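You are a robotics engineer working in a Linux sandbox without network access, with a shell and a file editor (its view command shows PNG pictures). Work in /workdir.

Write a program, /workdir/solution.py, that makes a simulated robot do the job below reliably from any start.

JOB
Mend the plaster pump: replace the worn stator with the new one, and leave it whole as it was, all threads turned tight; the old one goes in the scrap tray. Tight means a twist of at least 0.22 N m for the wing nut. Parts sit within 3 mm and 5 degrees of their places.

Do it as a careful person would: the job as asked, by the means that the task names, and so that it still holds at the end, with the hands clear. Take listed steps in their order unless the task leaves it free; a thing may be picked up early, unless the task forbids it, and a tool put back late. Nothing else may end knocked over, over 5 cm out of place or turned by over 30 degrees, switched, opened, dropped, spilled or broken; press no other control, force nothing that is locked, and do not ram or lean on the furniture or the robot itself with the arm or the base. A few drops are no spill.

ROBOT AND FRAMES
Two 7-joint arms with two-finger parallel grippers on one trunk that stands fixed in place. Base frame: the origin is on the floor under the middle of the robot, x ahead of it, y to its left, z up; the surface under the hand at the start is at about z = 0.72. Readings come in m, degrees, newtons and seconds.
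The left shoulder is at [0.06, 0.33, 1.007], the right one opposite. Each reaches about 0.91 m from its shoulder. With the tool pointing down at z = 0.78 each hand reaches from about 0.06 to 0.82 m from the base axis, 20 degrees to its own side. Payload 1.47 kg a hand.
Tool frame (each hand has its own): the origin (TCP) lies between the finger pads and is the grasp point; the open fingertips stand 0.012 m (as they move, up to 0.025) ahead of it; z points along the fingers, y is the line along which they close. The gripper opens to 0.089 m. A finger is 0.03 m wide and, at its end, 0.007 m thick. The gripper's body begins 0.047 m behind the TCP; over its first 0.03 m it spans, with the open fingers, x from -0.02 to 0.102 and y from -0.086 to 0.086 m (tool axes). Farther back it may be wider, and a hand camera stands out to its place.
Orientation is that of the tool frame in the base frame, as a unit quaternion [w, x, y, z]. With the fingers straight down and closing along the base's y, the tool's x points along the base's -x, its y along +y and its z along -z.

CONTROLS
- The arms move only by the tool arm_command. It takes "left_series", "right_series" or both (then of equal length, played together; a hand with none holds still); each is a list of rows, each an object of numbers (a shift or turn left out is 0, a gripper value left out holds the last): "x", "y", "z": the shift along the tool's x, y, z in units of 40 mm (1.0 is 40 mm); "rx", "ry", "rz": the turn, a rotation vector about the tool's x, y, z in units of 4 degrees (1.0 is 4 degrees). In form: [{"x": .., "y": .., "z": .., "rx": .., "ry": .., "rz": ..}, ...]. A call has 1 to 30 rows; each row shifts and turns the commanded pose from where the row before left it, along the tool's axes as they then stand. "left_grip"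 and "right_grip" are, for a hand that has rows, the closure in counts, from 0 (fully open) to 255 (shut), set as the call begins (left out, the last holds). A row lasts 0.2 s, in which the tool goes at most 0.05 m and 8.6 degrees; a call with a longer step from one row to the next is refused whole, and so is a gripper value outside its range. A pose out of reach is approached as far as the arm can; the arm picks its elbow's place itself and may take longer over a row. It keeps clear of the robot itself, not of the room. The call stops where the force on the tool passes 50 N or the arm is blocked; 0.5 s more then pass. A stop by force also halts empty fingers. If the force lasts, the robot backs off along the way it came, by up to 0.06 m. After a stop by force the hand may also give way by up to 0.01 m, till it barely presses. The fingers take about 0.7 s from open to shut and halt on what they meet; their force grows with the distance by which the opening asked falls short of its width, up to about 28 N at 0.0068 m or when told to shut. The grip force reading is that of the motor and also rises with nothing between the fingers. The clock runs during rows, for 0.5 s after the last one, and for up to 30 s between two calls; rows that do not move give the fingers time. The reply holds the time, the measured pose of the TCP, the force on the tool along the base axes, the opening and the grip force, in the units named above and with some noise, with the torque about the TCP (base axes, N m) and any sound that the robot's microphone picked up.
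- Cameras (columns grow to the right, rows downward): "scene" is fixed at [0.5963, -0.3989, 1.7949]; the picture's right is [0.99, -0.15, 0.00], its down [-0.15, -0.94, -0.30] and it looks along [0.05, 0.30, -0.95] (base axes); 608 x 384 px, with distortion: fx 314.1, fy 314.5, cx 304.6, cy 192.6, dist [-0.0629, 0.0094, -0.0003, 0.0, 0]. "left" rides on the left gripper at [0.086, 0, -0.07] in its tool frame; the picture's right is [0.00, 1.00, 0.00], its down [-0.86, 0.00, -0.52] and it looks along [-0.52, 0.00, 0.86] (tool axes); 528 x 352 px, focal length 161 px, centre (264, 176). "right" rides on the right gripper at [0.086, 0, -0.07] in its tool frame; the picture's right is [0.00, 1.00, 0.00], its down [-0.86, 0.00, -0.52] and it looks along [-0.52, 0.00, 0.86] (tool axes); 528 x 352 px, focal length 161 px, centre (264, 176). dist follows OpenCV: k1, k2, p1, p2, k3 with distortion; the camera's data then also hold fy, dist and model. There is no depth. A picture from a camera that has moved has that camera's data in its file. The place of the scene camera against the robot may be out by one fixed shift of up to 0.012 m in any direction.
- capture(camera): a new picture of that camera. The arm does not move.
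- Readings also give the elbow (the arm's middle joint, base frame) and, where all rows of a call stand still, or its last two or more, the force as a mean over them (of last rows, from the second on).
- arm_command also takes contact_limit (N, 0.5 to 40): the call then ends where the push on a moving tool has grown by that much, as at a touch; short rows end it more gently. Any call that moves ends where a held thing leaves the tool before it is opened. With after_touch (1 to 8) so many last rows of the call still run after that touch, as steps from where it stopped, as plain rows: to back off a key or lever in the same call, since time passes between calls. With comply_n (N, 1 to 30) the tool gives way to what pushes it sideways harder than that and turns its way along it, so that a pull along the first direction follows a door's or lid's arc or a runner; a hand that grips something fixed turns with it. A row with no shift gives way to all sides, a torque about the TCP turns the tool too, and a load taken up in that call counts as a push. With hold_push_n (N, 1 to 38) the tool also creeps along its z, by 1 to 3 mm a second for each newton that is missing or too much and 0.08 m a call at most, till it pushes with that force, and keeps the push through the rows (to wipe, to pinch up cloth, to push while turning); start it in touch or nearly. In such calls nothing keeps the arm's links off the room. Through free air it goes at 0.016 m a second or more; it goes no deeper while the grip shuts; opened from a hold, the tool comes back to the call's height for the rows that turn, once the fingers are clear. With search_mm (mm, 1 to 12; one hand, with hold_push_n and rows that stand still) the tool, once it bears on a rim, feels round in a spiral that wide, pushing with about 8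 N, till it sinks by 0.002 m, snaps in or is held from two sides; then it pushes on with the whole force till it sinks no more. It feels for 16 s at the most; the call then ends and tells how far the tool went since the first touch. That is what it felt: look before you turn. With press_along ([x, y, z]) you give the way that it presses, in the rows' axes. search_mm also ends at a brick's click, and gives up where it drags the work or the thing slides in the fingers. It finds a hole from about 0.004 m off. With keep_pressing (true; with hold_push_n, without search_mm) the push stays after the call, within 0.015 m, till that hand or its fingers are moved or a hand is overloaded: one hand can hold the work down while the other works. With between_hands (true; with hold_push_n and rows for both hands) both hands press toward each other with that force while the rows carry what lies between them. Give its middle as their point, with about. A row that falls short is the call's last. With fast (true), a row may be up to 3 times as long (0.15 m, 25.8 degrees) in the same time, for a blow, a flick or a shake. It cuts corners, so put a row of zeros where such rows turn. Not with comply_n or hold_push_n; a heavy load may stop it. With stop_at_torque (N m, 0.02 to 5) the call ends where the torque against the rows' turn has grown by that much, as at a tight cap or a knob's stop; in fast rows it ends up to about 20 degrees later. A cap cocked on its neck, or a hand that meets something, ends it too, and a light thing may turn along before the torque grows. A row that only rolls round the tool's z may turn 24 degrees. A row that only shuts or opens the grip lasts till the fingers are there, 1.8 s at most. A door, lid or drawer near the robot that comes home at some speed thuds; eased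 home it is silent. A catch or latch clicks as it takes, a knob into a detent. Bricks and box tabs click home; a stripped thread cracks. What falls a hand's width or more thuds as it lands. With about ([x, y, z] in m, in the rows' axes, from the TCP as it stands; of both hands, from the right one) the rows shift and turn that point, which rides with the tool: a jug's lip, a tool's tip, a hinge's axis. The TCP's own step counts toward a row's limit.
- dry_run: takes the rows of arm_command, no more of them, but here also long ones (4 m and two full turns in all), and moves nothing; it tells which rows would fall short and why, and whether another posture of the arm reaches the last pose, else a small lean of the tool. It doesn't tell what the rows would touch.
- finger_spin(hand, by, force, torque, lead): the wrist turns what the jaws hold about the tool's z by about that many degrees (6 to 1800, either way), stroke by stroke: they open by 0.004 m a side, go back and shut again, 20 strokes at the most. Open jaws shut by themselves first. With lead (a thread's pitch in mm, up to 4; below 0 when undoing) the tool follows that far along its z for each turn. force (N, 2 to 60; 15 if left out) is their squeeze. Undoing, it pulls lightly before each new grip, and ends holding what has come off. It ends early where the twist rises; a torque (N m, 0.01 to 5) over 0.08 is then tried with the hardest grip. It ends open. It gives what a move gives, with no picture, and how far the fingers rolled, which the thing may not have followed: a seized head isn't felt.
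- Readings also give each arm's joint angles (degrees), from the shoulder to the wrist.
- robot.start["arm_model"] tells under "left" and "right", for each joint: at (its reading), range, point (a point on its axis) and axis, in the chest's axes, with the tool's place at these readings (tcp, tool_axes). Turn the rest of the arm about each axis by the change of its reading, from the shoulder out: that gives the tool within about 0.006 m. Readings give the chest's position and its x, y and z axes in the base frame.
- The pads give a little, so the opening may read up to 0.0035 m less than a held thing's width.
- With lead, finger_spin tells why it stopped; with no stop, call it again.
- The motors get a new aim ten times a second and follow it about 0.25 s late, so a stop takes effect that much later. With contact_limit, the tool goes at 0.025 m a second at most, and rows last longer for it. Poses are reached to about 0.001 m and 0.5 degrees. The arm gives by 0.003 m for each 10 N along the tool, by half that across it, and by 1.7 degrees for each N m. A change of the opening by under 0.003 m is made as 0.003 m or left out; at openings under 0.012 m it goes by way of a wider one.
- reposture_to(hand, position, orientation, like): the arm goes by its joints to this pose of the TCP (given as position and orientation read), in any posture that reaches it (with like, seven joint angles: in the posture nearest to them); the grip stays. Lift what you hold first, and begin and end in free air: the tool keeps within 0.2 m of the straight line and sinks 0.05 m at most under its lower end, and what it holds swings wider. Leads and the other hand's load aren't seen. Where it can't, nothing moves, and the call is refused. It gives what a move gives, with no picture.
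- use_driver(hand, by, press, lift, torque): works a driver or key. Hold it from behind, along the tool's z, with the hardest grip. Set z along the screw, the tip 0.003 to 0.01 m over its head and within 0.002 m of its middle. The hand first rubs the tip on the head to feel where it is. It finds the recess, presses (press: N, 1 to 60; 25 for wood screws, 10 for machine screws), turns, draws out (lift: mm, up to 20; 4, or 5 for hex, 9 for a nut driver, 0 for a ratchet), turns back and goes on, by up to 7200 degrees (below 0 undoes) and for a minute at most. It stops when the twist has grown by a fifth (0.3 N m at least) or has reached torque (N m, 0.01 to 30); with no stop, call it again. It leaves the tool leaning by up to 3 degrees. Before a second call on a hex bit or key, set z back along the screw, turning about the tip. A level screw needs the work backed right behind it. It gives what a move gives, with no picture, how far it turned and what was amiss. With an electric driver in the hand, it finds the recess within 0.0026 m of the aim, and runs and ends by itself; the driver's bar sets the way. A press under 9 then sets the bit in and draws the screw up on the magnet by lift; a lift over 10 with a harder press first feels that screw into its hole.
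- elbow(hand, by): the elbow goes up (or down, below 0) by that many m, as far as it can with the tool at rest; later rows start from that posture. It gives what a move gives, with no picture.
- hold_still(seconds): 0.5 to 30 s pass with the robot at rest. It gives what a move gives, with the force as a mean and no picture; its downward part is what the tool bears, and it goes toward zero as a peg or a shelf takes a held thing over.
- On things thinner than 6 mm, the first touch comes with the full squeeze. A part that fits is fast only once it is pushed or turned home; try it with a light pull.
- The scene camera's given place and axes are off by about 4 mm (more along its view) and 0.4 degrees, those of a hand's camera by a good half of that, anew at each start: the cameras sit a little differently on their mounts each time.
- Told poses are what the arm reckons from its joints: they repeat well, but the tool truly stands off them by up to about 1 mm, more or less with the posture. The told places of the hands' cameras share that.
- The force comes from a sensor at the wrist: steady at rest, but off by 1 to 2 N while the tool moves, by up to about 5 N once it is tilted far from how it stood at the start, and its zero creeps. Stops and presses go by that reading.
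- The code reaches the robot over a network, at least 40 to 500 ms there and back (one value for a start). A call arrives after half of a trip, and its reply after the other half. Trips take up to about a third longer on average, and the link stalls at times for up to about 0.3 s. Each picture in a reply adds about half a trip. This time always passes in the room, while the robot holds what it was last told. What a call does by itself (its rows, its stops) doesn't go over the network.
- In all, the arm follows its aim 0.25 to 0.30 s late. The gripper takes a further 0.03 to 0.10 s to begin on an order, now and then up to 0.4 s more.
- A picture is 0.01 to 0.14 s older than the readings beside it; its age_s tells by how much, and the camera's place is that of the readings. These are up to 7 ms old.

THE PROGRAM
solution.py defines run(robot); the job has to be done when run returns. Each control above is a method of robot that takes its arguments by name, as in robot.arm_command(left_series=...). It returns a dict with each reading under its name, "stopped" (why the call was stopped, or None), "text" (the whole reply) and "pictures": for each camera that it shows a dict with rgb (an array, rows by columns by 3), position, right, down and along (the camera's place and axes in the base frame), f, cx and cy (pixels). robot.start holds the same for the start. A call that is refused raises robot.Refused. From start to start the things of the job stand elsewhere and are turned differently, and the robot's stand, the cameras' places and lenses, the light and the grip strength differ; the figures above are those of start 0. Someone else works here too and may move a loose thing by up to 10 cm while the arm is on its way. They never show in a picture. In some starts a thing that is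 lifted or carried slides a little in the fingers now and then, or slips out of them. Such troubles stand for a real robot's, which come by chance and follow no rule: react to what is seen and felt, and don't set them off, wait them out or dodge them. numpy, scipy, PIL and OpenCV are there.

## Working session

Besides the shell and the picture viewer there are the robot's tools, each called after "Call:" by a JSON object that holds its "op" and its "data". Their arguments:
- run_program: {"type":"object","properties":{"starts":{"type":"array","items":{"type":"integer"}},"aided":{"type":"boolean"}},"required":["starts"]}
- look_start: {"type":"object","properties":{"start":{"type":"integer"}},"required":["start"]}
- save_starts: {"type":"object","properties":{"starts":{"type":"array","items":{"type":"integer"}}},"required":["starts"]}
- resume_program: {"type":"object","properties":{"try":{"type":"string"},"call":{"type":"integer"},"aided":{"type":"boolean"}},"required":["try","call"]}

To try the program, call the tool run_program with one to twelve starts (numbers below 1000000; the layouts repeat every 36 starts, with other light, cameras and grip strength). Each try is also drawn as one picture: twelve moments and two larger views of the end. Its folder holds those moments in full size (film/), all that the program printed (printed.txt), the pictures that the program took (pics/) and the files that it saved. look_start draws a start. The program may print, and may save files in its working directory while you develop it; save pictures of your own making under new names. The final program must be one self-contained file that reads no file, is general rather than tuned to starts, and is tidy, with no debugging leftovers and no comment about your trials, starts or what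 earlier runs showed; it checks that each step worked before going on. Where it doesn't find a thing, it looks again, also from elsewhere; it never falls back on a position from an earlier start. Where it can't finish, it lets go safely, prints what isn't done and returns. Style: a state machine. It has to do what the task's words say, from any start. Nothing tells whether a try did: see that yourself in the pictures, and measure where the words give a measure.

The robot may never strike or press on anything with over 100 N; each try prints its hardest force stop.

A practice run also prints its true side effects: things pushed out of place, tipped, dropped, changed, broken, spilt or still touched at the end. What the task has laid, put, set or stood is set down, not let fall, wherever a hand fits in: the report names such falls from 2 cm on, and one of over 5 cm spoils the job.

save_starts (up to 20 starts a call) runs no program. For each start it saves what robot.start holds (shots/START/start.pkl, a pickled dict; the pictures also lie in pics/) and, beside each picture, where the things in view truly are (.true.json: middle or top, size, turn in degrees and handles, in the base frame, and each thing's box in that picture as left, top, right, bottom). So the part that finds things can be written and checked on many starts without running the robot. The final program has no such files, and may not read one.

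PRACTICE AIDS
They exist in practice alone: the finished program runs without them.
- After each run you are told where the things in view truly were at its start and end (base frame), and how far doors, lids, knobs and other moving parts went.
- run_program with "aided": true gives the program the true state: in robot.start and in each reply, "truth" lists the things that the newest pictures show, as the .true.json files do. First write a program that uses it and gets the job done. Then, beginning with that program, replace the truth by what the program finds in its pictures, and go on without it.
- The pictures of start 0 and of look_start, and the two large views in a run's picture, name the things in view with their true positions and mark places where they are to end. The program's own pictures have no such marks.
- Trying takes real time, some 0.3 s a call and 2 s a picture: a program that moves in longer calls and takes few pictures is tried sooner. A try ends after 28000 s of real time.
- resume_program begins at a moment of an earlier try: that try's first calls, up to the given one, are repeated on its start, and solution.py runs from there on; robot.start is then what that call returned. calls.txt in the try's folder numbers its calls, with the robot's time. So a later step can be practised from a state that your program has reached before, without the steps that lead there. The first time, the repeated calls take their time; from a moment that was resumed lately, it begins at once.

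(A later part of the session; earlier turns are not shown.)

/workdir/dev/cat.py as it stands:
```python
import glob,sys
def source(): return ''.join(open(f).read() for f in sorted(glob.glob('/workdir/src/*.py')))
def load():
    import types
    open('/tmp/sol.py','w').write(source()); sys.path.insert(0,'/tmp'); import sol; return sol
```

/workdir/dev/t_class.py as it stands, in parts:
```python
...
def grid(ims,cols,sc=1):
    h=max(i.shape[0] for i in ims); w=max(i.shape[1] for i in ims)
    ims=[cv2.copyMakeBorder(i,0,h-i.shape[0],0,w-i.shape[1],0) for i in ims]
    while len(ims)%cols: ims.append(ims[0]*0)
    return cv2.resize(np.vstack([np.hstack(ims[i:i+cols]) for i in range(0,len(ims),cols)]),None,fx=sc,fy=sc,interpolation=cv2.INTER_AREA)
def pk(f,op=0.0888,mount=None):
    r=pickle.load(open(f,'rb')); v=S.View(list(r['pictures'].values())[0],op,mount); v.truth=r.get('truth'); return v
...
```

```bash
cd /workdir; cat dev/t_parts.py dev/t_st.py dev/t_coarse.py dev/t_class.py dev/t_fit.py dev/truth.py; ls runs/003_start0 runs/008_start0 runs/009_start0 runs/010_start0 runs/011_start0 runs/012_start0 runs/014_start0 runs/015_start1
```

```text
from t_fit import *
from truth import truth
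ims=[]
def rep(tag,kind,V,tr,near,reach,hid=()):
    t0=time.time(); p=kind.search(V,near,reach,hid); t=time.time()-t0
    if p is None: print(tag,'none','%.1fs'%t); return
    _,m=S.refine(kind.shape,p,V,hiders=hid,reaches=(1.5,)); sc=S.sweep(kind.shape,[p],V,0,1,hid,blur=0.7)[0][0]
    c=p(kind.middle); tr=min(tr,key=lambda x:S.apart(x['centre'],c))
    print(tag,np.round((c-tr['centre'])*1e3,1),'yaw %.1f lean %.0f'%(S.wrap(p.yaw-tr['yaw'],180),p.lean),'m %.2f sc %.2f paint %.2f'%(m,sc,kind.painted(p,V,hid)),'%.1fs'%t)
    ims.append(draw(V[0],[(kind.shape,p)],hiders=hid,size=260))
for st,t in TR.items():
    V=[pk(f'runs/015_start{st}/{n}.pkl') for n in ['s1','s2','s0','c0','c1','c2']]; m=np.zeros(6); P=S.fit_pump(V,S.Pose.upright(t,0.72,t[2]),m)
    for W in (V,V[:3],V[:1],V[1:2]): rep(f'{st} new {len(W)}',S.NEW_STATOR,W,[truth(st)['new stator']],P.p,0.35,S.PUMP.placed(P))
m=np.array([-1.1e-3,2.3e-3,-3.8e-3,*np.radians([-0.26,-0.34,-0.09])]); P=S.Pose.upright((0.6576,-0.1422),0.72,-45); H=S.PUMP.placed(P)
for f,op in (('010_start0/v0b',.051),('010_start0/v1b',.051),('010_start0/v1a',.051),('010_start0/v2',.089),('011_start0/v2',.089),('011_start0/v3',.089),('012_start0/v1',.089),('012_start0/v5',.051),('009_start0/v2',.051),('003_start0/v1',.089)):
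    v=pk(f'runs/{f}.pkl',op,m); N=[x for x in v.truth if x['name']=='wing nut']
    rep(f+' nut',S.WING_NUT,[v],N,P((0,-0.15,0)),0.15,H)
    F=[x for x in v.truth if x['name']=='outlet flange']
    if f[:3] in('011','012','003') and F: rep(f+' flange',S.OUTLET_FLANGE,[v],F,P((0,-0.15,0)),0.25,H)
cv2.imwrite('/tmp/a.png',grid(ims,6))
ims=[]
for f,op,kind,name in (('011_start0/v1',.062,S.OUTLET_FLANGE,'outlet flange'),('011_start0/v5',.05,S.WORN_STATOR,'worn stator'),('012_start0/v2',.05,S.NEW_STATOR,'new stator'),('008_start0/v1',.0044,S.WING_NUT,'wing nut'),('009_start0/v0',.0044,S.WING_NUT,'wing nut')):
    v=pk(f'runs/{f}.pkl',op,m); tool=v.told*S.HAND_CAMERA.inverse(); T=min([x for x in v.truth if x['name']==name],key=lambda x:np.linalg.norm(x['centre']-tool.p))
    e=S.Pose.upright(T['centre'],T['foot_top_z'][0],T['yaw']); t0=time.time()
    p=kind.held(v,tool,e.shifted([0.003,-0.003,0.005]) if name!='wing nut' else e)
    if p is None: print(f,'none'); p=e
    print(f,np.round((p(kind.middle)-T['centre'])*1e3,1),p.lean,S.refine(kind.shape,p,[v],reaches=(1.5,))[1],S.sweep(kind.shape,[p],[v],0,1,blur=0.7)[0][0],time.time()-t0); ims.append(draw(v,[(kind.shape,p)]))
cv2.imwrite('/tmp/b.png',grid(ims,3))
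from t_fit import *
from truth import truth
D=[]
for st,t in TR.items():
    V=[pk(f'runs/015_start{st}/{n}.pkl') for n in ['s1','s2','s0','c0','c1','c2']]; m=np.zeros(6); P=S.fit_pump(V,S.Pose.upright(t,0.72,t[2]),m)
    D.append([V,S.Pose.upright(truth(st)['new stator']['centre'],0.72),S.PUMP.placed(P)])
m=np.array([-1.1e-3,2.3e-3,-3.8e-3,*np.radians([-0.26,-0.34,-0.09])])
D.append([[pk('runs/003_start0/v%d.pkl'%k,mount=m) for k in (0,1,4)]+[pk('runs/012_start0/v1.pkl',mount=m)],S.Pose.upright((0.683,-0.328),0.72),()])
def mk(d): return S.Shape([S.Prism(S.circle(d[0],corners=24),0,d[3])],rings=[(d[1],0,d[3],1),(d[2],0,d[3],1)])
d=np.array([0.025,0.0215,0.011,0.1])
def cost(d):
    sh=mk(d); c=[]
    for V,p,h in D:
        for v in V:
            i,px,n=sh.edges(p,v,h)
            if len(i): o,ct=S.find_edges(v,px,n,1.5); c.append(np.where(ct>0.06,np.exp(-o*o/0.5),0))
    return np.concatenate(c).mean()
for it in range(4):
    for x in D: x[1],q=S.refine(mk(d),x[1],x[0],hiders=x[2])
    for k in range(4):
        c=[(cost(d+np.eye(4)[k]*e),e) for e in (-0.0008,-0.0003,0,0.0003,0.0008)]; d[k]+=max(c)[1]
    print(np.round(d*1e3,1),max(c)[0])
for V,p,h in D:
    out=[]
    for c,pts,nr in S.NEW_STATOR.paint[::2]:
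        k=S.Kind(S.STATOR,{},0.02,[],[(c,pts,nr)],0); out.append([round(float(k.painted(p,[v],h)),2) for v in V])
    print(out)
from t_fit import *
from truth import truth
for i in range(36):
    s=pickle.load(open(f'shots/{i}/start.pkl','rb')); T=truth(i); f=T['outlet flange']; t0=time.time()
    V=[S.View(p,None if k=='scene' else 0.0888) for k,p in s['pictures'].items()]
    out=[]
    for W in (V,V[:1],V[1:]):
        C=S.pump_candidates(W); out.append([(round(S.apart(c.p,f['centre'])*1e3),round(S.wrap(c.yaw-f['yaw'],180))) for c in C])
    tr=S.find_tray(V,f['centre'],0.35)
    print(i,out,tr and round(S.apart(tr.p,T['worm scrap']['top'])*1e3),'%.1f'%(time.time()-t0))
import sys; sys.path.insert(0,'/workdir/dev')
import cat,pickle,cv2,numpy as np
S=cat.load()
def vis(v):
    o=(v.rgb[:,:,::-1]*0.25).astype(np.uint8)
    for m,c in ((v.wood,(60,120,150)),(v.grey,(170,170,170)),(v.slate,(200,100,30)),(v.black,(120,0,120)),(v.orange,(0,165,255)),(v.red,(0,0,255))): o[m]=c
    o[v.usable==0]=(v.rgb[:,:,::-1][v.usable==0]*0.6+[0,60,0]).clip(0,255)
    return o
def grid(ims,cols,sc=1):
    h=max(i.shape[0] for i in ims); w=max(i.shape[1] for i in ims)
    ims=[cv2.copyMakeBorder(i,0,h-i.shape[0],0,w-i.shape[1],0) for i in ims]
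    while len(ims)%cols: ims.append(ims[0]*0)
    return cv2.resize(np.vstack([np.hstack(ims[i:i+cols]) for i in range(0,len(ims),cols)]),None,fx=sc,fy=sc,interpolation=cv2.INTER_AREA)
def pk(f,op=0.0888,mount=None):
    r=pickle.load(open(f,'rb')); v=S.View(list(r['pictures'].values())[0],op,mount); v.truth=r.get('truth'); return v
if __name__=='__main__':
    ims=[]
    for i in (0,4,6,7,11,2):
        s=pickle.load(open(f'shots/{i}/start.pkl','rb')); ims.append(vis(S.View(s['pictures']['scene'])))
    for f in ('015_start1/s2','015_start1/c0','015_start2/s0','015_start2/c1','015_start6/c2','015_start23/c0','011_start0/v2','011_start0/v3'): ims.append(vis(pk(f'runs/{f}.pkl')))
    ims.append(vis(pk('runs/010_start0/v1b.pkl',0.051)))
    cv2.imwrite('/tmp/a.png',grid(ims,3,0.9))
import sys; sys.path.insert(0,'/workdir/dev')
from t_class import *
import time
def draw(v,items,s=4,pad=12,hiders=(),size=400):
    P=np.concatenate([v.project(p(sh.corners)) for sh,p in items]); c=(P.max(0)+P.min(0))/2; h=min(200,(P.max(0)-P.min(0)).max()/2+pad); s=size/(2*h)
    M=np.array([[s,0,size/2-s*c[0]],[0,s,size/2-s*c[1]]]); im=cv2.warpAffine(v.rgb[:,:,::-1].astype(np.uint8),M,(size,size),flags=cv2.INTER_CUBIC)
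    for sh,p in items:
        i,px,n=sh.edges(p,v,hiders)
        if len(i)==0: continue
        o,ct=S.find_edges(v,px,n,1.5)
        for q,oo,cc in zip(px,o,ct): cv2.circle(im,tuple(np.rint((q*s+M[:,2])*8).astype(int)),8,(0,255,0) if cc>0.06 and abs(oo)<1 else (0,0,255),-1,cv2.LINE_AA,3)
    return im
TR={1:(0.65761,-0.21213,-45),2:(0.515,0.465,0),6:(0.69296,-0.24749,-45),23:(0.665,0.365,0)}
if __name__=='__main__':
    ims=[]
    for st,t in TR.items():
        for names in (['s0','s1','s2'],['c0','c1','c2'],['c0','c1'],['s0','s1','s2','c0','c1','c2']):
            V=[pk(f'runs/015_start{st}/{n}.pkl') for n in names]; t0=time.time()
            sc,p=S.sweep(S.PUMP,[S.Pose.upright((t[0]+0.008,t[1]-0.011),0.72,t[2]+d) for d in (-10,-6,-2,2,6,10)],V,0.02,0.003)[0]
            m=np.zeros(6); p,q=S.refine(S.PUMP,p,V,mount=m,reaches=(6,5,4,3,2.5,2,1.5,1.5))
            print(st,names,'%.2f %.2f'%(sc,q),np.round((p.p[:2]-t[:2])*1e3,2),'%.2f'%(p.yaw-t[2]),np.round(m[:3]*1e3,1),np.round(np.degrees(m[3:]),2),'%.1fs'%(time.time()-t0))
        ims+=[draw(V[k],[(S.PUMP,p)]) for k in (1,3,4,5)]
    cv2.imwrite('/tmp/a.png',grid(ims,4))
import json,glob,numpy as np
def truth(i):
    T={}
    for f in glob.glob(f'/workdir/shots/{i%36}/pics/*.true.json'):
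        for t in json.load(open(f))['things']: T[t['name']]=t
    return T
runs/003_start0:
calls.txt
film
film.png
pics
printed.txt
solution.py
v0.pkl
v1.pkl
v2.pkl
v3.pkl
v4.pkl
v5.pkl

runs/008_start0:
calls.txt
film
film.png
pics
printed.txt
solution.py
v0.pkl
v1.pkl

runs/009_start0:
calls.txt
film
film.png
pics
printed.txt
solution.py
v0.pkl
v1.pkl
v2.pkl
v3.pkl

runs/010_start0:
calls.txt
film
film.png
pics
printed.txt
solution.py
v0a.pkl
v0b.pkl
v1a.pkl
v1b.pkl
v2.pkl

runs/011_start0:
calls.txt
film
film.png
pics
printed.txt
solution.py
v0.pkl
v1.pkl
v2.pkl
v3.pkl
v4.pkl
v5.pkl

runs/012_start0:
calls.txt
film
film.png
pics
printed.txt
solution.py
v0.pkl
v1.pkl
v2.pkl
v3.pkl
v4.pkl
v5.pkl

runs/014_start0:
calls.txt
film
film.png
pics
printed.txt
solution.py
v0.pkl

runs/015_start1:
c0.pkl
c1.pkl
c2.pkl
c3.pkl
calls.txt
film
film.png
pics
printed.txt
s0.pkl
s1.pkl
s2.pkl
solution.py
```

View /workdir/start0/pics/000_scene.png

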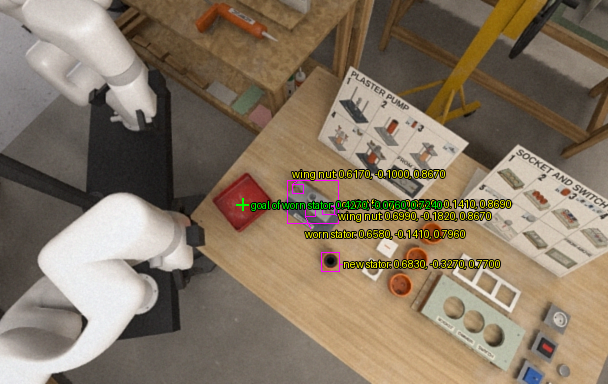

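```bash
cd /workdir; python3 -c "
import sys; sys.path.insert(0,'dev')
from t_class import *
ims=[pk(f'runs/015_start{st}/{n}.pkl').rgb[:,:,::-1].astype(np.uint8) for st,n in ((1,'s0'),(1,'s1'),(1,'s2'),(2,'s0'),(2,'s1'),(2,'s2'),(23,'c0'),(23,'c1'),(23,'c2'))]
cv2.imwrite('/tmp/a.png',grid(ims,3))
"; cat runs/014_start0/printed.txt | cut -c1-220 | tail -30
```

```text
       [([0.658, -0.141, 0.869], -45.0, 0), ([0.617, -0.1, 0.868], -45.0, 0), ([0.699, -0.182, 0.874], 135.0, 0)]
turn 10 t 492.4 p [0.6988, -0.1834, 0.8946] yaw 135.0 F [-1.0, -3.0, 3.3] T [-0.13, 0.15, 0.04] open 0.0044 gf 26.4 J [18, 40, -8, 73, 5, 66, 55] 
       [([0.658, -0.141, 0.869], -45.0, 0), ([0.617, -0.1, 0.868], -45.0, 0), ([0.699, -0.182, 0.868], -45.0, 0)]
x t 500.0 p [0.6987, -0.183, 0.8945] yaw 164.6 F [-3.2, -3.2, 3.0] T [-0.1, 0.04, 0.05] open 0.0044 gf 26.2 J [14, 40, -2, 72, 1, 67, 28] 
       [([0.658, -0.141, 0.869], -45.0, 0), ([0.617, -0.1, 0.868], -45.0, 0), ([0.699, -0.182, 0.868], 165.0, 0)]
B t 501.5 p [0.6987, -0.183, 0.8945] yaw 154.7 F [-3.6, -2.8, 3.3] T [-0.11, 0.09, 0.05] open 0.0044 gf 26.4 J [16, 40, -4, 72, 3, 67, 37] 
       [([0.658, -0.141, 0.869], -45.0, 0), ([0.617, -0.1, 0.868], -45.0, 0), ([0.699, -0.182, 0.868], 155.0, 0)]
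B t 503.0 p [0.6983, -0.1831, 0.8944] yaw 144.6 F [-3.3, -3.2, 3.4] T [-0.17, 0.07, 0.03] open 0.0044 gf 26.1 J [17, 40, -6, 72, 4, 67, 46] 
       [([0.658, -0.141, 0.869], -45.0, 0), ([0.617, -0.1, 0.868], -45.0, 0), ([0.699, -0.182, 0.867], 145.0, 0)]
B t 504.5 p [0.6983, -0.183, 0.8944] yaw 134.7 F [-1.2, -3.4, 2.9] T [0.02, 0.08, 0.04] open 0.0044 gf 26.2 J [18, 40, -7, 72, 5, 67, 56] 
       [([0.658, -0.141, 0.869], -45.0, 0), ([0.617, -0.1, 0.868], -45.0, 0), ([0.699, -0.182, 0.867], 135.0, 0)]
B t 506.0 p [0.6982, -0.183, 0.8943] yaw 124.6 F [-1.5, -3.2, 3.2] T [-0.13, 0.06, 0.02] open 0.0044 gf 26.0 J [19, 40, -9, 73, 6, 67, 65] 
       [([0.658, -0.141, 0.869], -45.0, 0), ([0.617, -0.1, 0.868], -45.0, 0), ([0.699, -0.182, 0.867], 125.0, 0)]
B t 507.6 p [0.6984, -0.1831, 0.8943] yaw 114.7 F [-3.0, -3.2, 3.2] T [-0.18, 0.1, 0.05] open 0.0044 gf 26.8 J [20, 41, -11, 72, 8, 67, 74] 
       [([0.658, -0.141, 0.869], -45.0, 0), ([0.617, -0.1, 0.868], -45.0, 0), ([0.699, -0.182, 0.867], 115.0, 0)]
B t 509.1 p [0.6983, -0.1831, 0.8943] yaw 104.9 F [-0.8, -2.8, 2.9] T [-0.19, 0.11, 0.05] open 0.0044 gf 25.7 J [21, 40, -13, 72, 9, 67, 84] 
       [([0.658, -0.141, 0.869], -45.0, 0), ([0.617, -0.1, 0.868], -45.0, 0), ([0.699, -0.182, 0.867], 105.0, 0)]
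B t 510.6 p [0.6983, -0.1831, 0.8943] yaw 95.0 F [-1.0, -2.7, 3.3] T [-0.24, 0.08, 0.05] open 0.0044 gf 25.5 J [22, 41, -14, 72, 10, 67, 93] 
       [([0.658, -0.141, 0.869], -45.0, 0), ([0.617, -0.1, 0.868], -45.0, 0), ([0.699, -0.182, 0.867], 95.0, 0)]
B t 512.1 p [0.6983, -0.183, 0.8942] yaw 84.6 F [-0.2, -3.0, 3.4] T [-0.23, 0.14, 0.05] open 0.0044 gf 25.7 J [24, 41, -16, 72, 11, 67, 103] 
       [([0.658, -0.141, 0.869], -45.0, 0), ([0.617, -0.1, 0.868], -45.0, 0), ([0.699, -0.182, 0.867], 85.0, 0)]
B t 513.7 p [0.6984, -0.1831, 0.8942] yaw 74.7 F [-3.2, -2.8, 4.5] T [-0.16, 0.21, 0.06] open 0.0044 gf 26.5 J [25, 42, -18, 72, 13, 68, 112] 
       [([0.658, -0.141, 0.869], -45.0, 0), ([0.617, -0.1, 0.868], -45.0, 0), ([0.699, -0.182, 0.867], 75.0, 0)]
B t 515.2 p [0.6983, -0.1832, 0.8942] yaw 65.0 F [-0.7, -2.6, 3.2] T [-0.21, 0.16, 0.07] open 0.0044 gf 26.3 J [26, 42, -20, 72, 14, 68, 121] 
       [([0.658, -0.141, 0.869], -45.0, 0), ([0.617, -0.1, 0.868], -45.0, 0), ([0.699, -0.182, 0.867], 65.0, 0)]
B t 516.8 p [0.6983, -0.1831, 0.8942] yaw 54.9 F [-0.9, -2.9, 3.4] T [-0.03, 0.13, 0.13] open 0.0044 gf 26.4 J [27, 42, -21, 72, 15, 68, 130] 
       [([0.658, -0.141, 0.869], -45.0, 0), ([0.617, -0.1, 0.868], -45.0, 0), ([0.699, -0.182, 0.867], 55.0, 0)]
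B t 518.3 p [0.6982, -0.1831, 0.8942] yaw 45.0 F [-1.1, -2.7, 3.1] T [-0.08, 0.17, 0.19] open 0.0044 gf 26.6 J [28, 42, -23, 72, 16, 68, 140] 
       [([0.659, -0.141, 0.869], -45.0, 0), ([0.617, -0.1, 0.868], -45.0, 0), ([0.699, -0.182, 0.867], 45.0, 0)]
584.8626546859741
```

View /tmp/a.png

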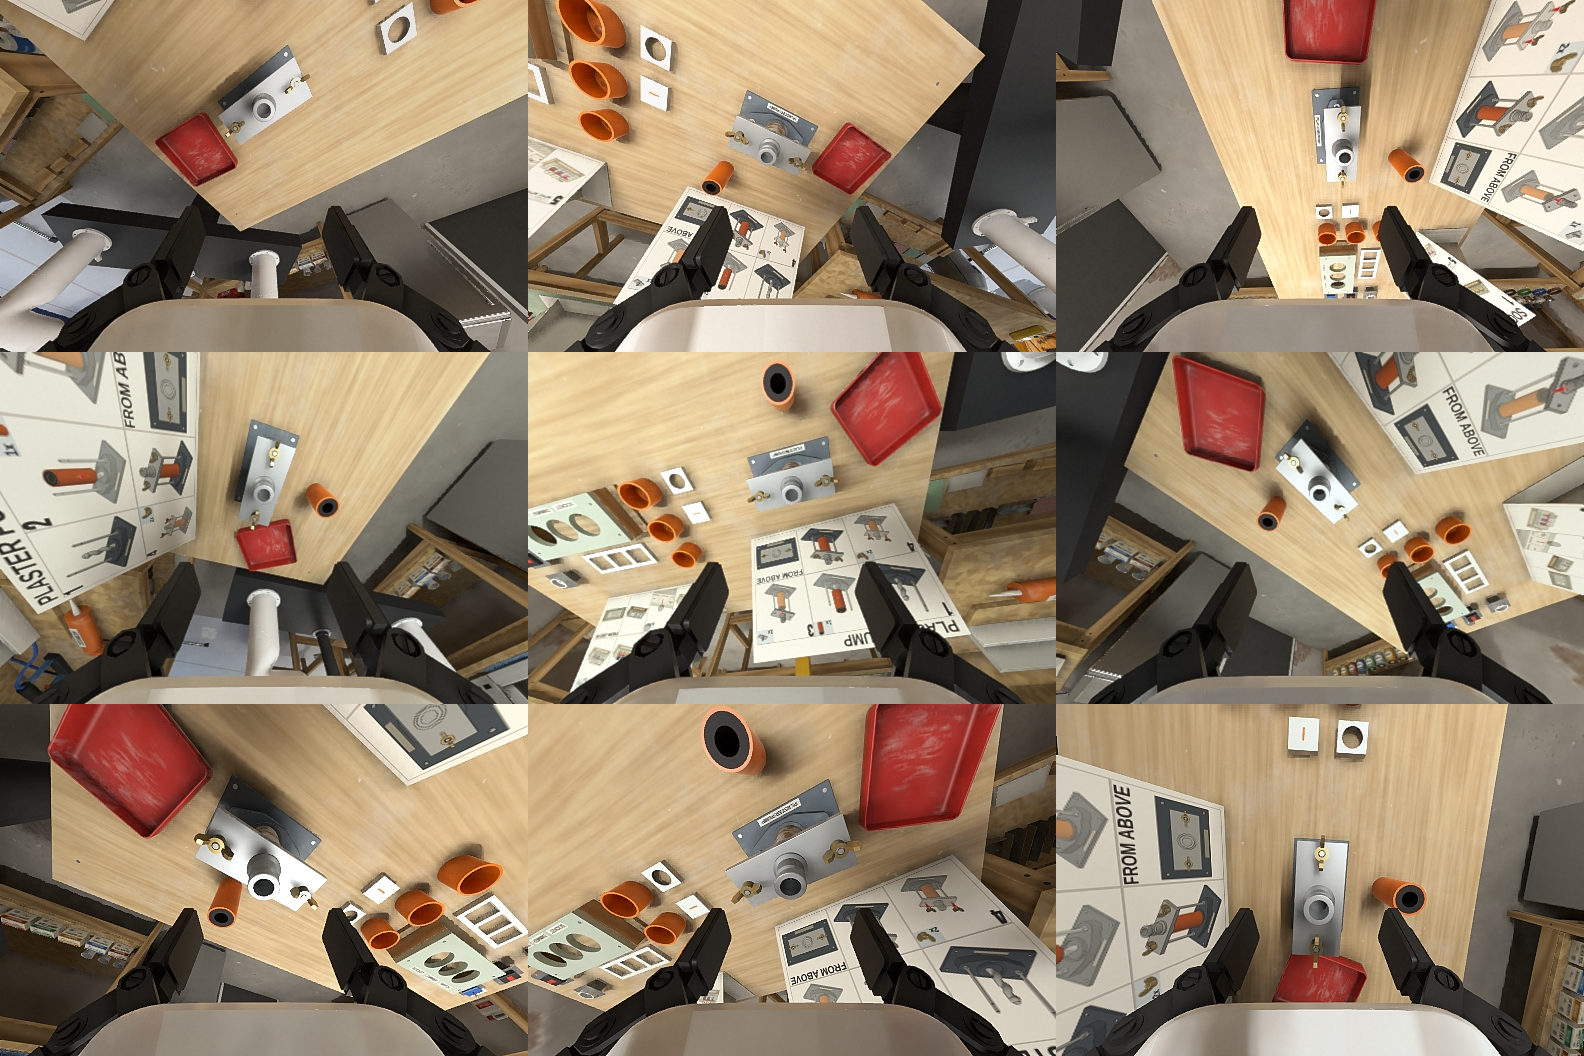

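```bash
cd /workdir; python3 -c "
import sys; sys.path.insert(0,'dev')
from t_class import *
ims=[cv2.resize(pk(f'runs/{f}.pkl').rgb[:,:,::-1].astype(np.uint8),None,fx=1.2,fy=1.2) for f in ('011_start0/v1','011_start0/v5','012_start0/v2','008_start0/v1','009_start0/v0','011_start0/v4','012_start0/v0','012_start0/v3','012_start0/v4')]
cv2.imwrite('/tmp/a.png',grid(ims,3,0.85))
"
```

```text
(no output)
```

View /tmp/a.png

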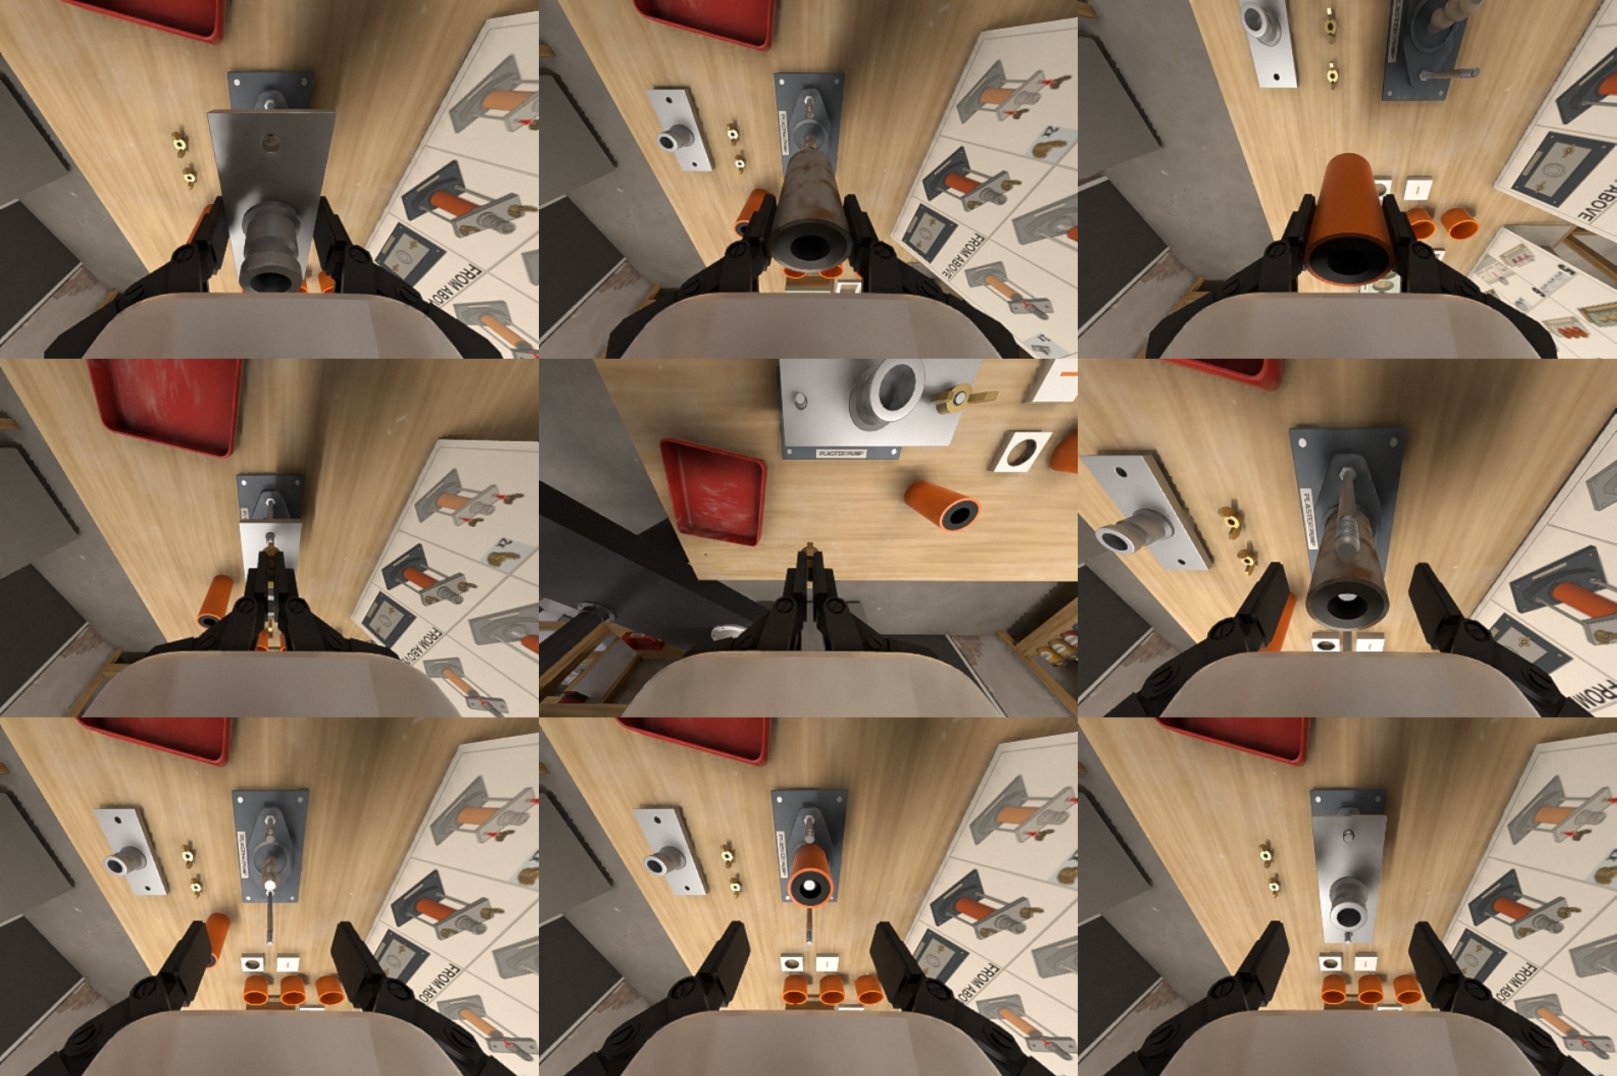

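```bash
cd /workdir; for r in 012 013 014; do echo "== $r"; sed -n '/^def run/,$p' runs/${r}_start0/solution.py; done; grep -v '^       \[' runs/014_start0/printed.txt | cut -c1-200 | head -12; grep -v '^       \[' runs/013_start0/printed.txt | cut -c1-330 | head -50
```

```text
== 012
def run(robot):
    t0=time.time()
    a=Arm(robot,'right'); a.cR=down(-45); a.cp=L(0,0,0.95)
    def up(z): a.move(np.r_[a.cp[:2],z])
    a.move(L(0,0,0.865),step=0.03); a.grip(255)
    a.move(L(0,0,0.90),step=0.01)
    a.move(L(0,0,0.93)); a.move(L(0.0,-0.23,0.93)); a.move(L(0.0,-0.23,0.750))
    a.move(L(0,-0.23,0.735),step=0.002,contact_limit=4); a.show('touch'); tr(a,('outlet flange',)); pf=a.cp.copy()
    a.grip(0); up(0.92); a.move(L(0,0,0.92))
    a.move(L(0,0,0.825),step=0.03); a.grip(255)
    a.move(L(0,0,0.97),step=0.03)
    T=np.array([0.427,-0.076,0])
    a.move(T+[0,0,0.97]); a.move(T+[0,0,0.815]); a.move(T+[0,0,0.79],step=0.003,contact_limit=5); a.show('tray'); tr(a,('worn stator',))
    a.grip(0); up(0.93); a.move(L(0,0,0.93)); a.snap('v0')
    N=np.array([0.683,-0.327,0])
    a.move(N+[0,0,0.93]); a.snap('v1'); a.move(N+[0,0,0.80],step=0.03); a.grip(255); a.show('new'); up(0.97); a.snap('v2')
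    for off in (0.006,0.004,0.0025):
        a.move(L(off,0,0.97)); a.move(L(off,0,0.93)); a.show('over')
        a.move(L(off,0,0.88),step=0.004,contact_limit=6); a.show('in %s'%off); tr(a,('new stator',))
        if not a.last['stopped']: break
        up(0.93)
    a.move(L(0,0,0.88)); a.move(L(0,0,0.815),step=0.005,contact_limit=8); a.show('seat'); tr(a,('new stator',))
    a.grip(0); up(0.93); tr(a,('new stator',)); a.snap('v3')
    a.move(np.r_[pf[:2],0.93]); a.move(pf); a.grip(255); up(0.93)
    for off in (0.003,0.002,0.0012,0):
        a.move(L(off,0,0.895),still=2); a.show('over')
        a.move(L(off,0,0.855),step=0.003,contact_limit=6); a.show('in %s'%off); tr(a,('outlet flange',))
        if a.p[2]<0.867: break
        up(0.895)
    a.grip(0); up(0.93); tr(a,ALL); a.snap('v4')
    P=L(0,-0.14,0)
    a.move(P+[0,0,0.93],grip=110); a.move(P+[0,0,0.80]); a.snap('v5'); a.move(P+[0,0,0.7595],step=0.02); a.grip(255); up(0.93)
    a.move(L(-0.058,0,0.93)); a.move(L(-0.058,0,0.915),still=2); a.show('over'); tr(a)
    print(time.time()-t0)
== 013
def run(robot):
    t0=time.time()
    a=Arm(robot,'right'); a.cR=down(-45); a.cp=L(-0.058,0,0.915)
    def up(z): a.move(np.r_[a.cp[:2],z])
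    for off in ((0.004,0),(0.003,0),(0.002,0),(0,0.002),(0,0.0012),(0.001,0)):
        a.move(L(-0.058+off[0],off[1],0.913))
        a.move(L(-0.058+off[0],off[1],0.897),step=0.002,contact_limit=4); a.show('in %s'%(off,)); t1(a)
        up(0.913)
    n=L(-0.0575,0,0)
    a.move(n+[0,0,0.913]); a.move(n+[0,0,0.897],step=0.002,contact_limit=4); a.show('in'); t1(a)
    z=a.cp[2]
    for k in range(16):
        a.move(n+[0,0,z-(0.002 if k<2 else 0)],down(-45),grip=255 ,still=1)
        if k<11:
            roll(a,-180,-0.000625,still=2); a.show('turn %d'%k); t1(a)
            if k<3:
                a.move(a.cp+[0,0,0.005],still=2); a.show('pull'); t1(a); a.move(a.cp-[0,0,0.005])
        else:
            for j in range(6):
                roll(a,-30,-0.0001,per=5,still=2,stop_at_torque=0.1); a.show('slow %d'%k); t1(a)
                if a.last['stopped']: break
            if a.last['stopped']: break
        z-=0.000625
        a.cmd([{}]*2+[{'rz':-22.5/4}]*8,110); a.cR=down(-45)
    for j in range(16):
        roll(a,-5,per=2.5,still=2); a.show('tight'); t1(a)
        if abs(a.last['right_torque'][2])>0.9: break
    print(time.time()-t0)
== 014
def run(robot):
    t0=time.time()
    a=Arm(robot,'right'); a.cR=down(-45); a.cp=L(-0.058,0,0.915)
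    def up(z): a.move(np.r_[a.cp[:2],z])
    def start(x,offs):
        for off in offs:
            a.move(L(x+off[0],off[1],0.912),still=1); a.show('over'); t1(a)
            a.cmd([{}]*3,hold_push_n=6,search_mm=4); a.show('search %s'%(off,)); t1(a); a.sync(); a.cR=down(-45)
            if off is not offs[-1]: up(0.913)
        n=L(x,0,0); z=a.p[2]
        for k in range(11):
            roll(a,-180,-0.0006)
            if k in(0,1,10): a.show('turn %d'%k); t1(a)
            a.cmd([{}]*2+[{'rz':-22.5/4}]*8,110); a.cR=down(-45)
            a.move(n+[0,0,0.901-0.000625*(k+1)],grip=255,still=1)
    start(-0.058,[(0.003,0.001),(0.0015,-0.001)])
    a.grip(110); up(0.93)
    P=L(0.06,-0.14,0)
    a.move(P+[0,0,0.93],grip=110); a.move(P+[0,0,0.7595],step=0.03); a.grip(255); up(0.93)
    a.move(L(0.058,0,0.93))
    start(0.058,[(0,0.0015)])
    a.snap('v0')
    roll(a,-150,-0.0005); a.show('x'); t1(a)
    for j in range(12):
        roll(a,-10,per=5,still=2); a.show('B'); t1(a)
        if abs(a.last['right_torque'][2])>0.3: break
    print(time.time()-t0)
over t 302.6 p [0.6198, -0.1014, 0.9123] yaw -45.1 F [0.3, -0.3, 0.1] T [0.02, 0.03, 0.02] open 0.0044 gf 26.9 J [-1, 32, 30, 87, -17, 66, -103] 
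search (0.003, 0.001) t 309.6 p [0.6169, -0.1011, 0.9037] yaw -45.2 F [1.0, -0.2, 1.0] T [0.05, 0.1, 0.01] open 0.0044 gf 26.2 J [-1, 32, 30, 89, -17, 64, -102] stopped in row 3 (right hand): it sank 
     ['the right tool went since the first touch: [-0.0029, 0.0002, -0.0056]']
over t 311.6 p [0.6179, -0.1022, 0.9116] yaw -45.2 F [0.5, -0.4, 0.2] T [0.04, 0.06, 0.01] open 0.0044 gf 26.5 J [-1, 31, 30, 88, -17, 65, -102] 
search (0.0015, -0.001) t 317.7 p [0.6168, -0.1014, 0.9037] yaw -45.2 F [0.9, 0.3, 0.9] T [0.04, 0.07, 0.01] open 0.0044 gf 26.6 J [-1, 31, 30, 90, -17, 62, -102] stopped in row 3 (right hand): it san
     ['the right tool went since the first touch: [-0.0003, -0.0002, -0.0001]']
turn 0 t 320.1 p [0.6164, -0.1009, 0.903] yaw 135.0 F [0.6, 0.5, -0.6] T [-0.07, -0.04, 0.02] open 0.0044 gf 25.8 J [23, 28, 0, 91, 0, 61, 68] 
turn 1 t 326.7 p [0.617, -0.1013, 0.9006] yaw 134.6 F [-1.1, -3.3, 2.4] T [-0.03, 0.18, 0.05] open 0.0044 gf 26.4 J [24, 28, -2, 90, 0, 61, 68] 
turn 10 t 390.0 p [0.617, -0.1014, 0.8947] yaw 134.8 F [-0.5, -2.8, 1.3] T [-0.15, 0.04, 0.04] open 0.0044 gf 26.1 J [25, 28, -3, 91, 2, 60, 67] 
over t 409.1 p [0.6986, -0.1813, 0.9133] yaw -45.0 F [0.3, -0.5, -0.1] T [0.05, 0.04, 0.02] open 0.0044 gf 26.2 J [-2, 42, 24, 70, -16, 71, -114] 
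search (0, 0.0015) t 414.8 p [0.6998, -0.1845, 0.9019] yaw -45.0 F [0.9, 0.7, 0.6] T [-0.06, 0.04, 0.02] open 0.0044 gf 26.1 J [-2, 42, 23, 71, -16, 69, -114] stopped in row 3 (right hand): it sank an
     ['the right tool went since the first touch: [0.0003, -0.0028, -0.0056]']
in (0.004, 0) t 303.9 p [0.6194, -0.1024, 0.9095] yaw -45.1 F [1.0, 0.0, 1.1] T [0.0, 0.11, 0.02] open 0.0044 gf 26.3 J [-1, 32, 30, 87, -17, 65, -103] stopped in row 4 (right hand): the force on the tool changed by as much as was asked; the 
in (0.003, 0) t 307.4 p [0.619, -0.1025, 0.9093] yaw -45.1 F [1.0, -0.1, 0.9] T [0.01, 0.1, 0.01] open 0.0044 gf 25.9 J [-1, 32, 30, 88, -17, 65, -103] stopped in row 5 (right hand): the force on the tool changed by as much as was asked; the 
in (0.002, 0) t 310.9 p [0.6183, -0.1012, 0.9088] yaw -45.1 F [0.4, -0.4, 0.6] T [0.04, 0.14, 0.02] open 0.0044 gf 26.3 J [-1, 32, 30, 88, -17, 65, -102] stopped in row 4 (right hand): the force on the tool changed by as much as was asked; the 
in (0, 0.002) t 314.3 p [0.618, -0.0979, 0.9095] yaw -45.1 F [0.9, -0.4, 1.0] T [0.08, 0.08, 0.01] open 0.0044 gf 26.0 J [0, 32, 30, 87, -17, 65, -102] stopped in row 4 (right hand): the force on the tool changed by as much as was asked; the 
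in (0, 0.0012) t 317.9 p [0.6179, -0.0991, 0.9093] yaw -45.1 F [0.8, -0.6, 1.0] T [0.07, 0.09, 0.01] open 0.0044 gf 26.2 J [0, 32, 30, 87, -17, 65, -102] stopped in row 5 (right hand): the force on the tool changed by as much as was asked; the 
in (0.001, 0) t 321.7 p [0.6172, -0.1012, 0.9038] yaw -45.1 F [0.0, -0.7, 0.5] T [0.05, 0.06, 0.0] open 0.0044 gf 25.9 J [-1, 32, 30, 88, -17, 64, -102] stopped in row 7 (right hand): the force on the tool changed by as much as was asked; the 
in t 326.9 p [0.6175, -0.1007, 0.9088] yaw -45.1 F [-1.8, -1.6, 0.7] T [-0.07, 0.15, 0.03] open 0.0044 gf 26.3 J [-1, 32, 30, 88, -17, 65, -102] stopped in row 5 (right hand): the force on the tool changed by as much as was asked; the 
turn 0 t 330.7 p [0.6172, -0.1015, 0.9051] yaw 135.0 F [2.6, -2.0, -2.4] T [0.01, 0.03, 0.06] open 0.0044 gf 25.9 J [23, 28, -1, 89, 0, 62, 67] 
pull t 332.0 p [0.6172, -0.1015, 0.9051] yaw 135.0 F [6.4, -0.8, -10.0] T [0.03, -0.03, 0.04] open 0.0044 gf 26.6 J [23, 28, -1, 89, 0, 63, 67] 
turn 1 t 340.5 p [0.6173, -0.1009, 0.9054] yaw 134.8 F [-0.9, -3.0, 0.8] T [-0.01, 0.1, 0.05] open 0.0044 gf 26.1 J [24, 29, -2, 88, 1, 63, 67] 
pull t 341.8 p [0.6173, -0.1008, 0.9054] yaw 135.0 F [2.6, -2.0, -9.7] T [-0.02, 0.06, -0.02] open 0.0044 gf 26.3 J [24, 29, -1, 88, 1, 63, 67] 
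turn 2 t 350.7 p [0.6175, -0.1014, 0.907] yaw 134.7 F [2.3, -2.4, 2.4] T [0.02, 0.12, 0.04] open 0.0044 gf 26.3 J [24, 28, -2, 88, 1, 63, 67] 
pull t 352.1 p [0.6175, -0.1014, 0.9071] yaw 134.7 F [6.1, -1.0, -4.6] T [0.1, 0.01, 0.06] open 0.0044 gf 26.1 J [24, 28, -2, 88, 1, 63, 67] 
turn 3 t 360.6 p [0.6172, -0.1009, 0.9058] yaw 134.7 F [-1.2, -3.4, 1.2] T [0.04, 0.06, 0.05] open 0.0044 gf 26.4 J [24, 29, -2, 88, 1, 63, 67] 
turn 4 t 367.9 p [0.6171, -0.1009, 0.9052] yaw 134.8 F [-2.5, -3.3, 2.1] T [-0.04, 0.07, 0.05] open 0.0044 gf 25.8 J [24, 29, -2, 88, 1, 63, 67] 
turn 5 t 375.8 p [0.6175, -0.1016, 0.9039] yaw 135.0 F [1.8, -2.4, 0.6] T [0.01, 0.03, 0.03] open 0.0044 gf 26.9 J [25, 29, -3, 89, 1, 63, 66] 
turn 6 t 383.2 p [0.6173, -0.1013, 0.9038] yaw 134.8 F [-1.8, -2.1, 2.7] T [-0.04, 0.07, 0.06] open 0.0044 gf 26.2 J [25, 29, -3, 88, 2, 63, 67] 
turn 7 t 390.6 p [0.6173, -0.1012, 0.9021] yaw 134.8 F [-1.1, -2.4, 1.1] T [-0.02, 0.06, 0.05] open 0.0044 gf 25.7 J [25, 29, -3, 89, 2, 63, 66] 
turn 8 t 398.0 p [0.6171, -0.1013, 0.9019] yaw 134.8 F [-0.4, -2.7, 0.8] T [0.04, 0.16, 0.05] open 0.0044 gf 26.7 J [25, 29, -3, 89, 2, 62, 66] 
turn 9 t 405.3 p [0.6174, -0.1014, 0.9009] yaw 134.9 F [0.3, -2.1, 0.9] T [-0.06, 0.07, 0.01] open 0.0044 gf 26.5 J [25, 29, -3, 89, 2, 62, 66] 
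turn 10 t 412.6 p [0.6172, -0.1011, 0.9002] yaw 134.5 F [-1.1, -2.7, 0.9] T [0.01, 0.1, 0.04] open 0.0044 gf 26.4 J [25, 29, -4, 89, 2, 62, 67] 
slow 11 t 420.0 p [0.6166, -0.1001, 0.9] yaw -74.9 F [0.4, -0.3, 0.6] T [0.0, 0.05, -0.01] open 0.0044 gf 26.4 J [6, 31, 22, 89, -12, 63, -75] 
slow 11 t 422.7 p [0.6172, -0.1003, 0.8999] yaw -105.0 F [0.3, -0.2, 0.3] T [0.01, 0.04, 0.04] open 0.0044 gf 26.4 J [9, 30, 16, 89, -9, 63, -47] 
slow 11 t 425.1 p [0.6175, -0.1005, 0.8999] yaw -135.1 F [0.6, -0.2, 1.1] T [0.0, 0.05, 0.02] open 0.0044 gf 26.5 J [13, 29, 12, 89, -6, 62, -19] 
slow 11 t 427.8 p [0.6176, -0.1008, 0.8998] yaw -164.9 F [2.8, -2.0, 0.5] T [0.07, 0.06, 0.05] open 0.0044 gf 26.1 J [17, 29, 6, 89, -4, 62, 9] 
slow 11 t 430.1 p [0.6174, -0.1011, 0.8995] yaw 165.2 F [2.7, -1.9, 0.9] T [-0.01, 0.02, 0.05] open 0.0044 gf 25.9 J [21, 29, 2, 89, -1, 62, 38] 
slow 11 t 432.5 p [0.6172, -0.1014, 0.8994] yaw 135.1 F [3.1, -1.5, 0.3] T [-0.02, 0.12, 0.05] open 0.0044 gf 25.8 J [25, 29, -3, 89, 2, 62, 66] 
slow 12 t 439.4 p [0.6168, -0.1002, 0.9001] yaw -74.9 F [0.2, -0.3, 0.3] T [0.01, 0.02, 0.02] open 0.0044 gf 26.1 J [6, 31, 22, 89, -12, 63, -75] 
slow 12 t 441.7 p [0.6173, -0.1004, 0.8999] yaw -105.0 F [0.6, 0.0, 0.8] T [-0.02, 0.05, 0.02] open 0.0044 gf 26.5 J [9, 30, 16, 89, -9, 63, -47] 
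slow 12 t 444.4 p [0.6176, -0.1006, 0.8998] yaw -134.8 F [0.7, 0.0, 0.4] T [-0.03, 0.06, 0.02] open 0.0044 gf 26.8 J [13, 29, 12, 89, -6, 62, -19] 
slow 12 t 446.8 p [0.6178, -0.1009, 0.8997] yaw -165.1 F [2.6, -1.6, 0.6] T [0.01, 0.01, 0.03] open 0.0044 gf 26.2 J [17, 29, 6, 89, -4, 62, 10] 
slow 12 t 449.5 p [0.6176, -0.101, 0.8995] yaw 164.9 F [2.8, -2.1, 0.2] T [0.02, 0.04, 0.06] open 0.0044 gf 26.3 J [21, 29, 2, 89, -1, 62, 38] 
slow 12 t 451.8 p [0.6175, -0.1014, 0.8995] yaw 135.2 F [2.8, -1.5, 0.2] T [0.0, 0.07, 0.06] open 0.0044 gf 26.2 J [25, 29, -3, 89, 2, 62, 66] 
slow 13 t 459.3 p [0.6169, -0.1005, 0.8995] yaw -74.9 F [0.6, -0.6, 0.8] T [0.05, 0.04, 0.0] open 0.0044 gf 26.3 J [5, 31, 22, 89, -12, 63, -75] 
slow 13 t 463.2 p [0.6172, -0.1005, 0.8994] yaw -105.1 F [0.3, -0.3, 0.0] T [0.04, 0.01, 0.03] open 0.0044 gf 26.6 J [9, 30, 16, 89, -9, 63, -47] 
slow 13 t 465.5 p [0.6174, -0.1007, 0.8993] yaw -135.0 F [-0.8, -2.6, 0.5] T [0.06, 0.01, 0.04] open 0.0044 gf 26.2 J [13, 29, 12, 89, -6, 62, -19] 
slow 13 t 467.8 p [0.6174, -0.1008, 0.8992] yaw -165.1 F [2.7, -2.5, 0.6] T [0.05, 0.09, 0.05] open 0.0044 gf 26.2 J [17, 29, 7, 89, -4, 62, 10] 
slow 13 t 470.2 p [0.6175, -0.101, 0.8992] yaw 165.2 F [2.4, -2.2, 0.4] T [-0.05, 0.04, 0.06] open 0.0044 gf 25.9 J [21, 29, 2, 89, -1, 62, 38] 
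slow 13 t 472.5 p [0.6173, -0.1012, 0.8991] yaw 135.2 F [3.2, -2.8, 0.3] T [0.1, 0.15, 0.06] open 0.0044 gf 25.5 J [25, 29, -3, 89, 2, 62, 66] 
slow 14 t 480.2 p [0.617, -0.1007, 0.9008] yaw -75.2 F [-1.5, -2.9, 2.5] T [0.03, 0.14, 0.05] open 0.0039 gf 25.9 J [6, 31, 22, 88, -12, 64, -75] 
slow 14 t 482.5 p [0.6172, -0.1007, 0.9007] yaw -104.8 F [-2.7, -2.7, 2.7] T [0.0, 0.1, 0.03] open 0.0039 gf 25.4 J [9, 30, 16, 88, -9, 63, -47] 
slow 14 t 484.8 p [0.6173, -0.1008, 0.9006] yaw -135.0 F [-3.0, -2.6, 2.3] T [-0.03, 0.04, 0.02] open 0.0039 gf 25.4 J [13, 30, 12, 89, -6, 63, -19] 
slow 14 t 487.1 p [0.6174, -0.1008, 0.9005] yaw -165.1 F [-2.6, -2.6, 2.9] T [-0.02, 0.1, 0.05] open 0.0039 gf 25.9 J [17, 29, 6, 89, -4, 62, 10] 
slow 14 t 489.5 p [0.6174, -0.101, 0.9005] yaw 164.9 F [-1.2, -2.2, 1.1] T [-0.06, 0.12, 0.05] open 0.0039 gf 25.8 J [21, 29, 2, 89, -1, 62, 38] 
slow 14 t 491.8 p [0.6174, -0.1011, 0.9003] yaw 135.0 F [-1.6, -2.3, 1.1] T [-0.01, 0.12, 0.04] open 0.0039 gf 25.6 J [25, 29, -3, 88, 2, 63, 66] 
slow 15 t 499.1 p [0.6168, -0.1, 0.8998] yaw -74.7 F [-2.6, -1.3, 0.9] T [-0.01, 0.09, 0.05] open 0.0044 gf 26.1 J [6, 31, 22, 88, -12, 64, -76] 
slow 15 t 501.4 p [0.6171, -0.1001, 0.9] yaw -104.8 F [0.5, -0.2, 0.3] T [0.0, 0.07, 0.01] open 0.0044 gf 25.9 J [9, 30, 16, 89, -9, 63, -47] 
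slow 15 t 504.1 p [0.6175, -0.1003, 0.8999] yaw -135.0 F [0.2, -0.4, 0.3] T [0.02, 0.01, 0.05] open 0.0044 gf 25.8 J [13, 29, 12, 89, -6, 62, -19] 
slow 15 t 506.4 p [0.6176, -0.1006, 0.8998] yaw -164.9 F [2.2, -1.9, 0.4] T [-0.02, 0.06, 0.04] open 0.0044 gf 25.6 J [17, 29, 6, 89, -4, 62, 10] 
slow 15 t 508.7 p [0.6177, -0.1014, 0.8997] yaw 164.8 F [2.8, -3.0, 1.0] T [0.0, 0.08, -0.02] open 0.0044 gf 25.6 J [21, 29, 2, 89, -1, 62, 38] 
```

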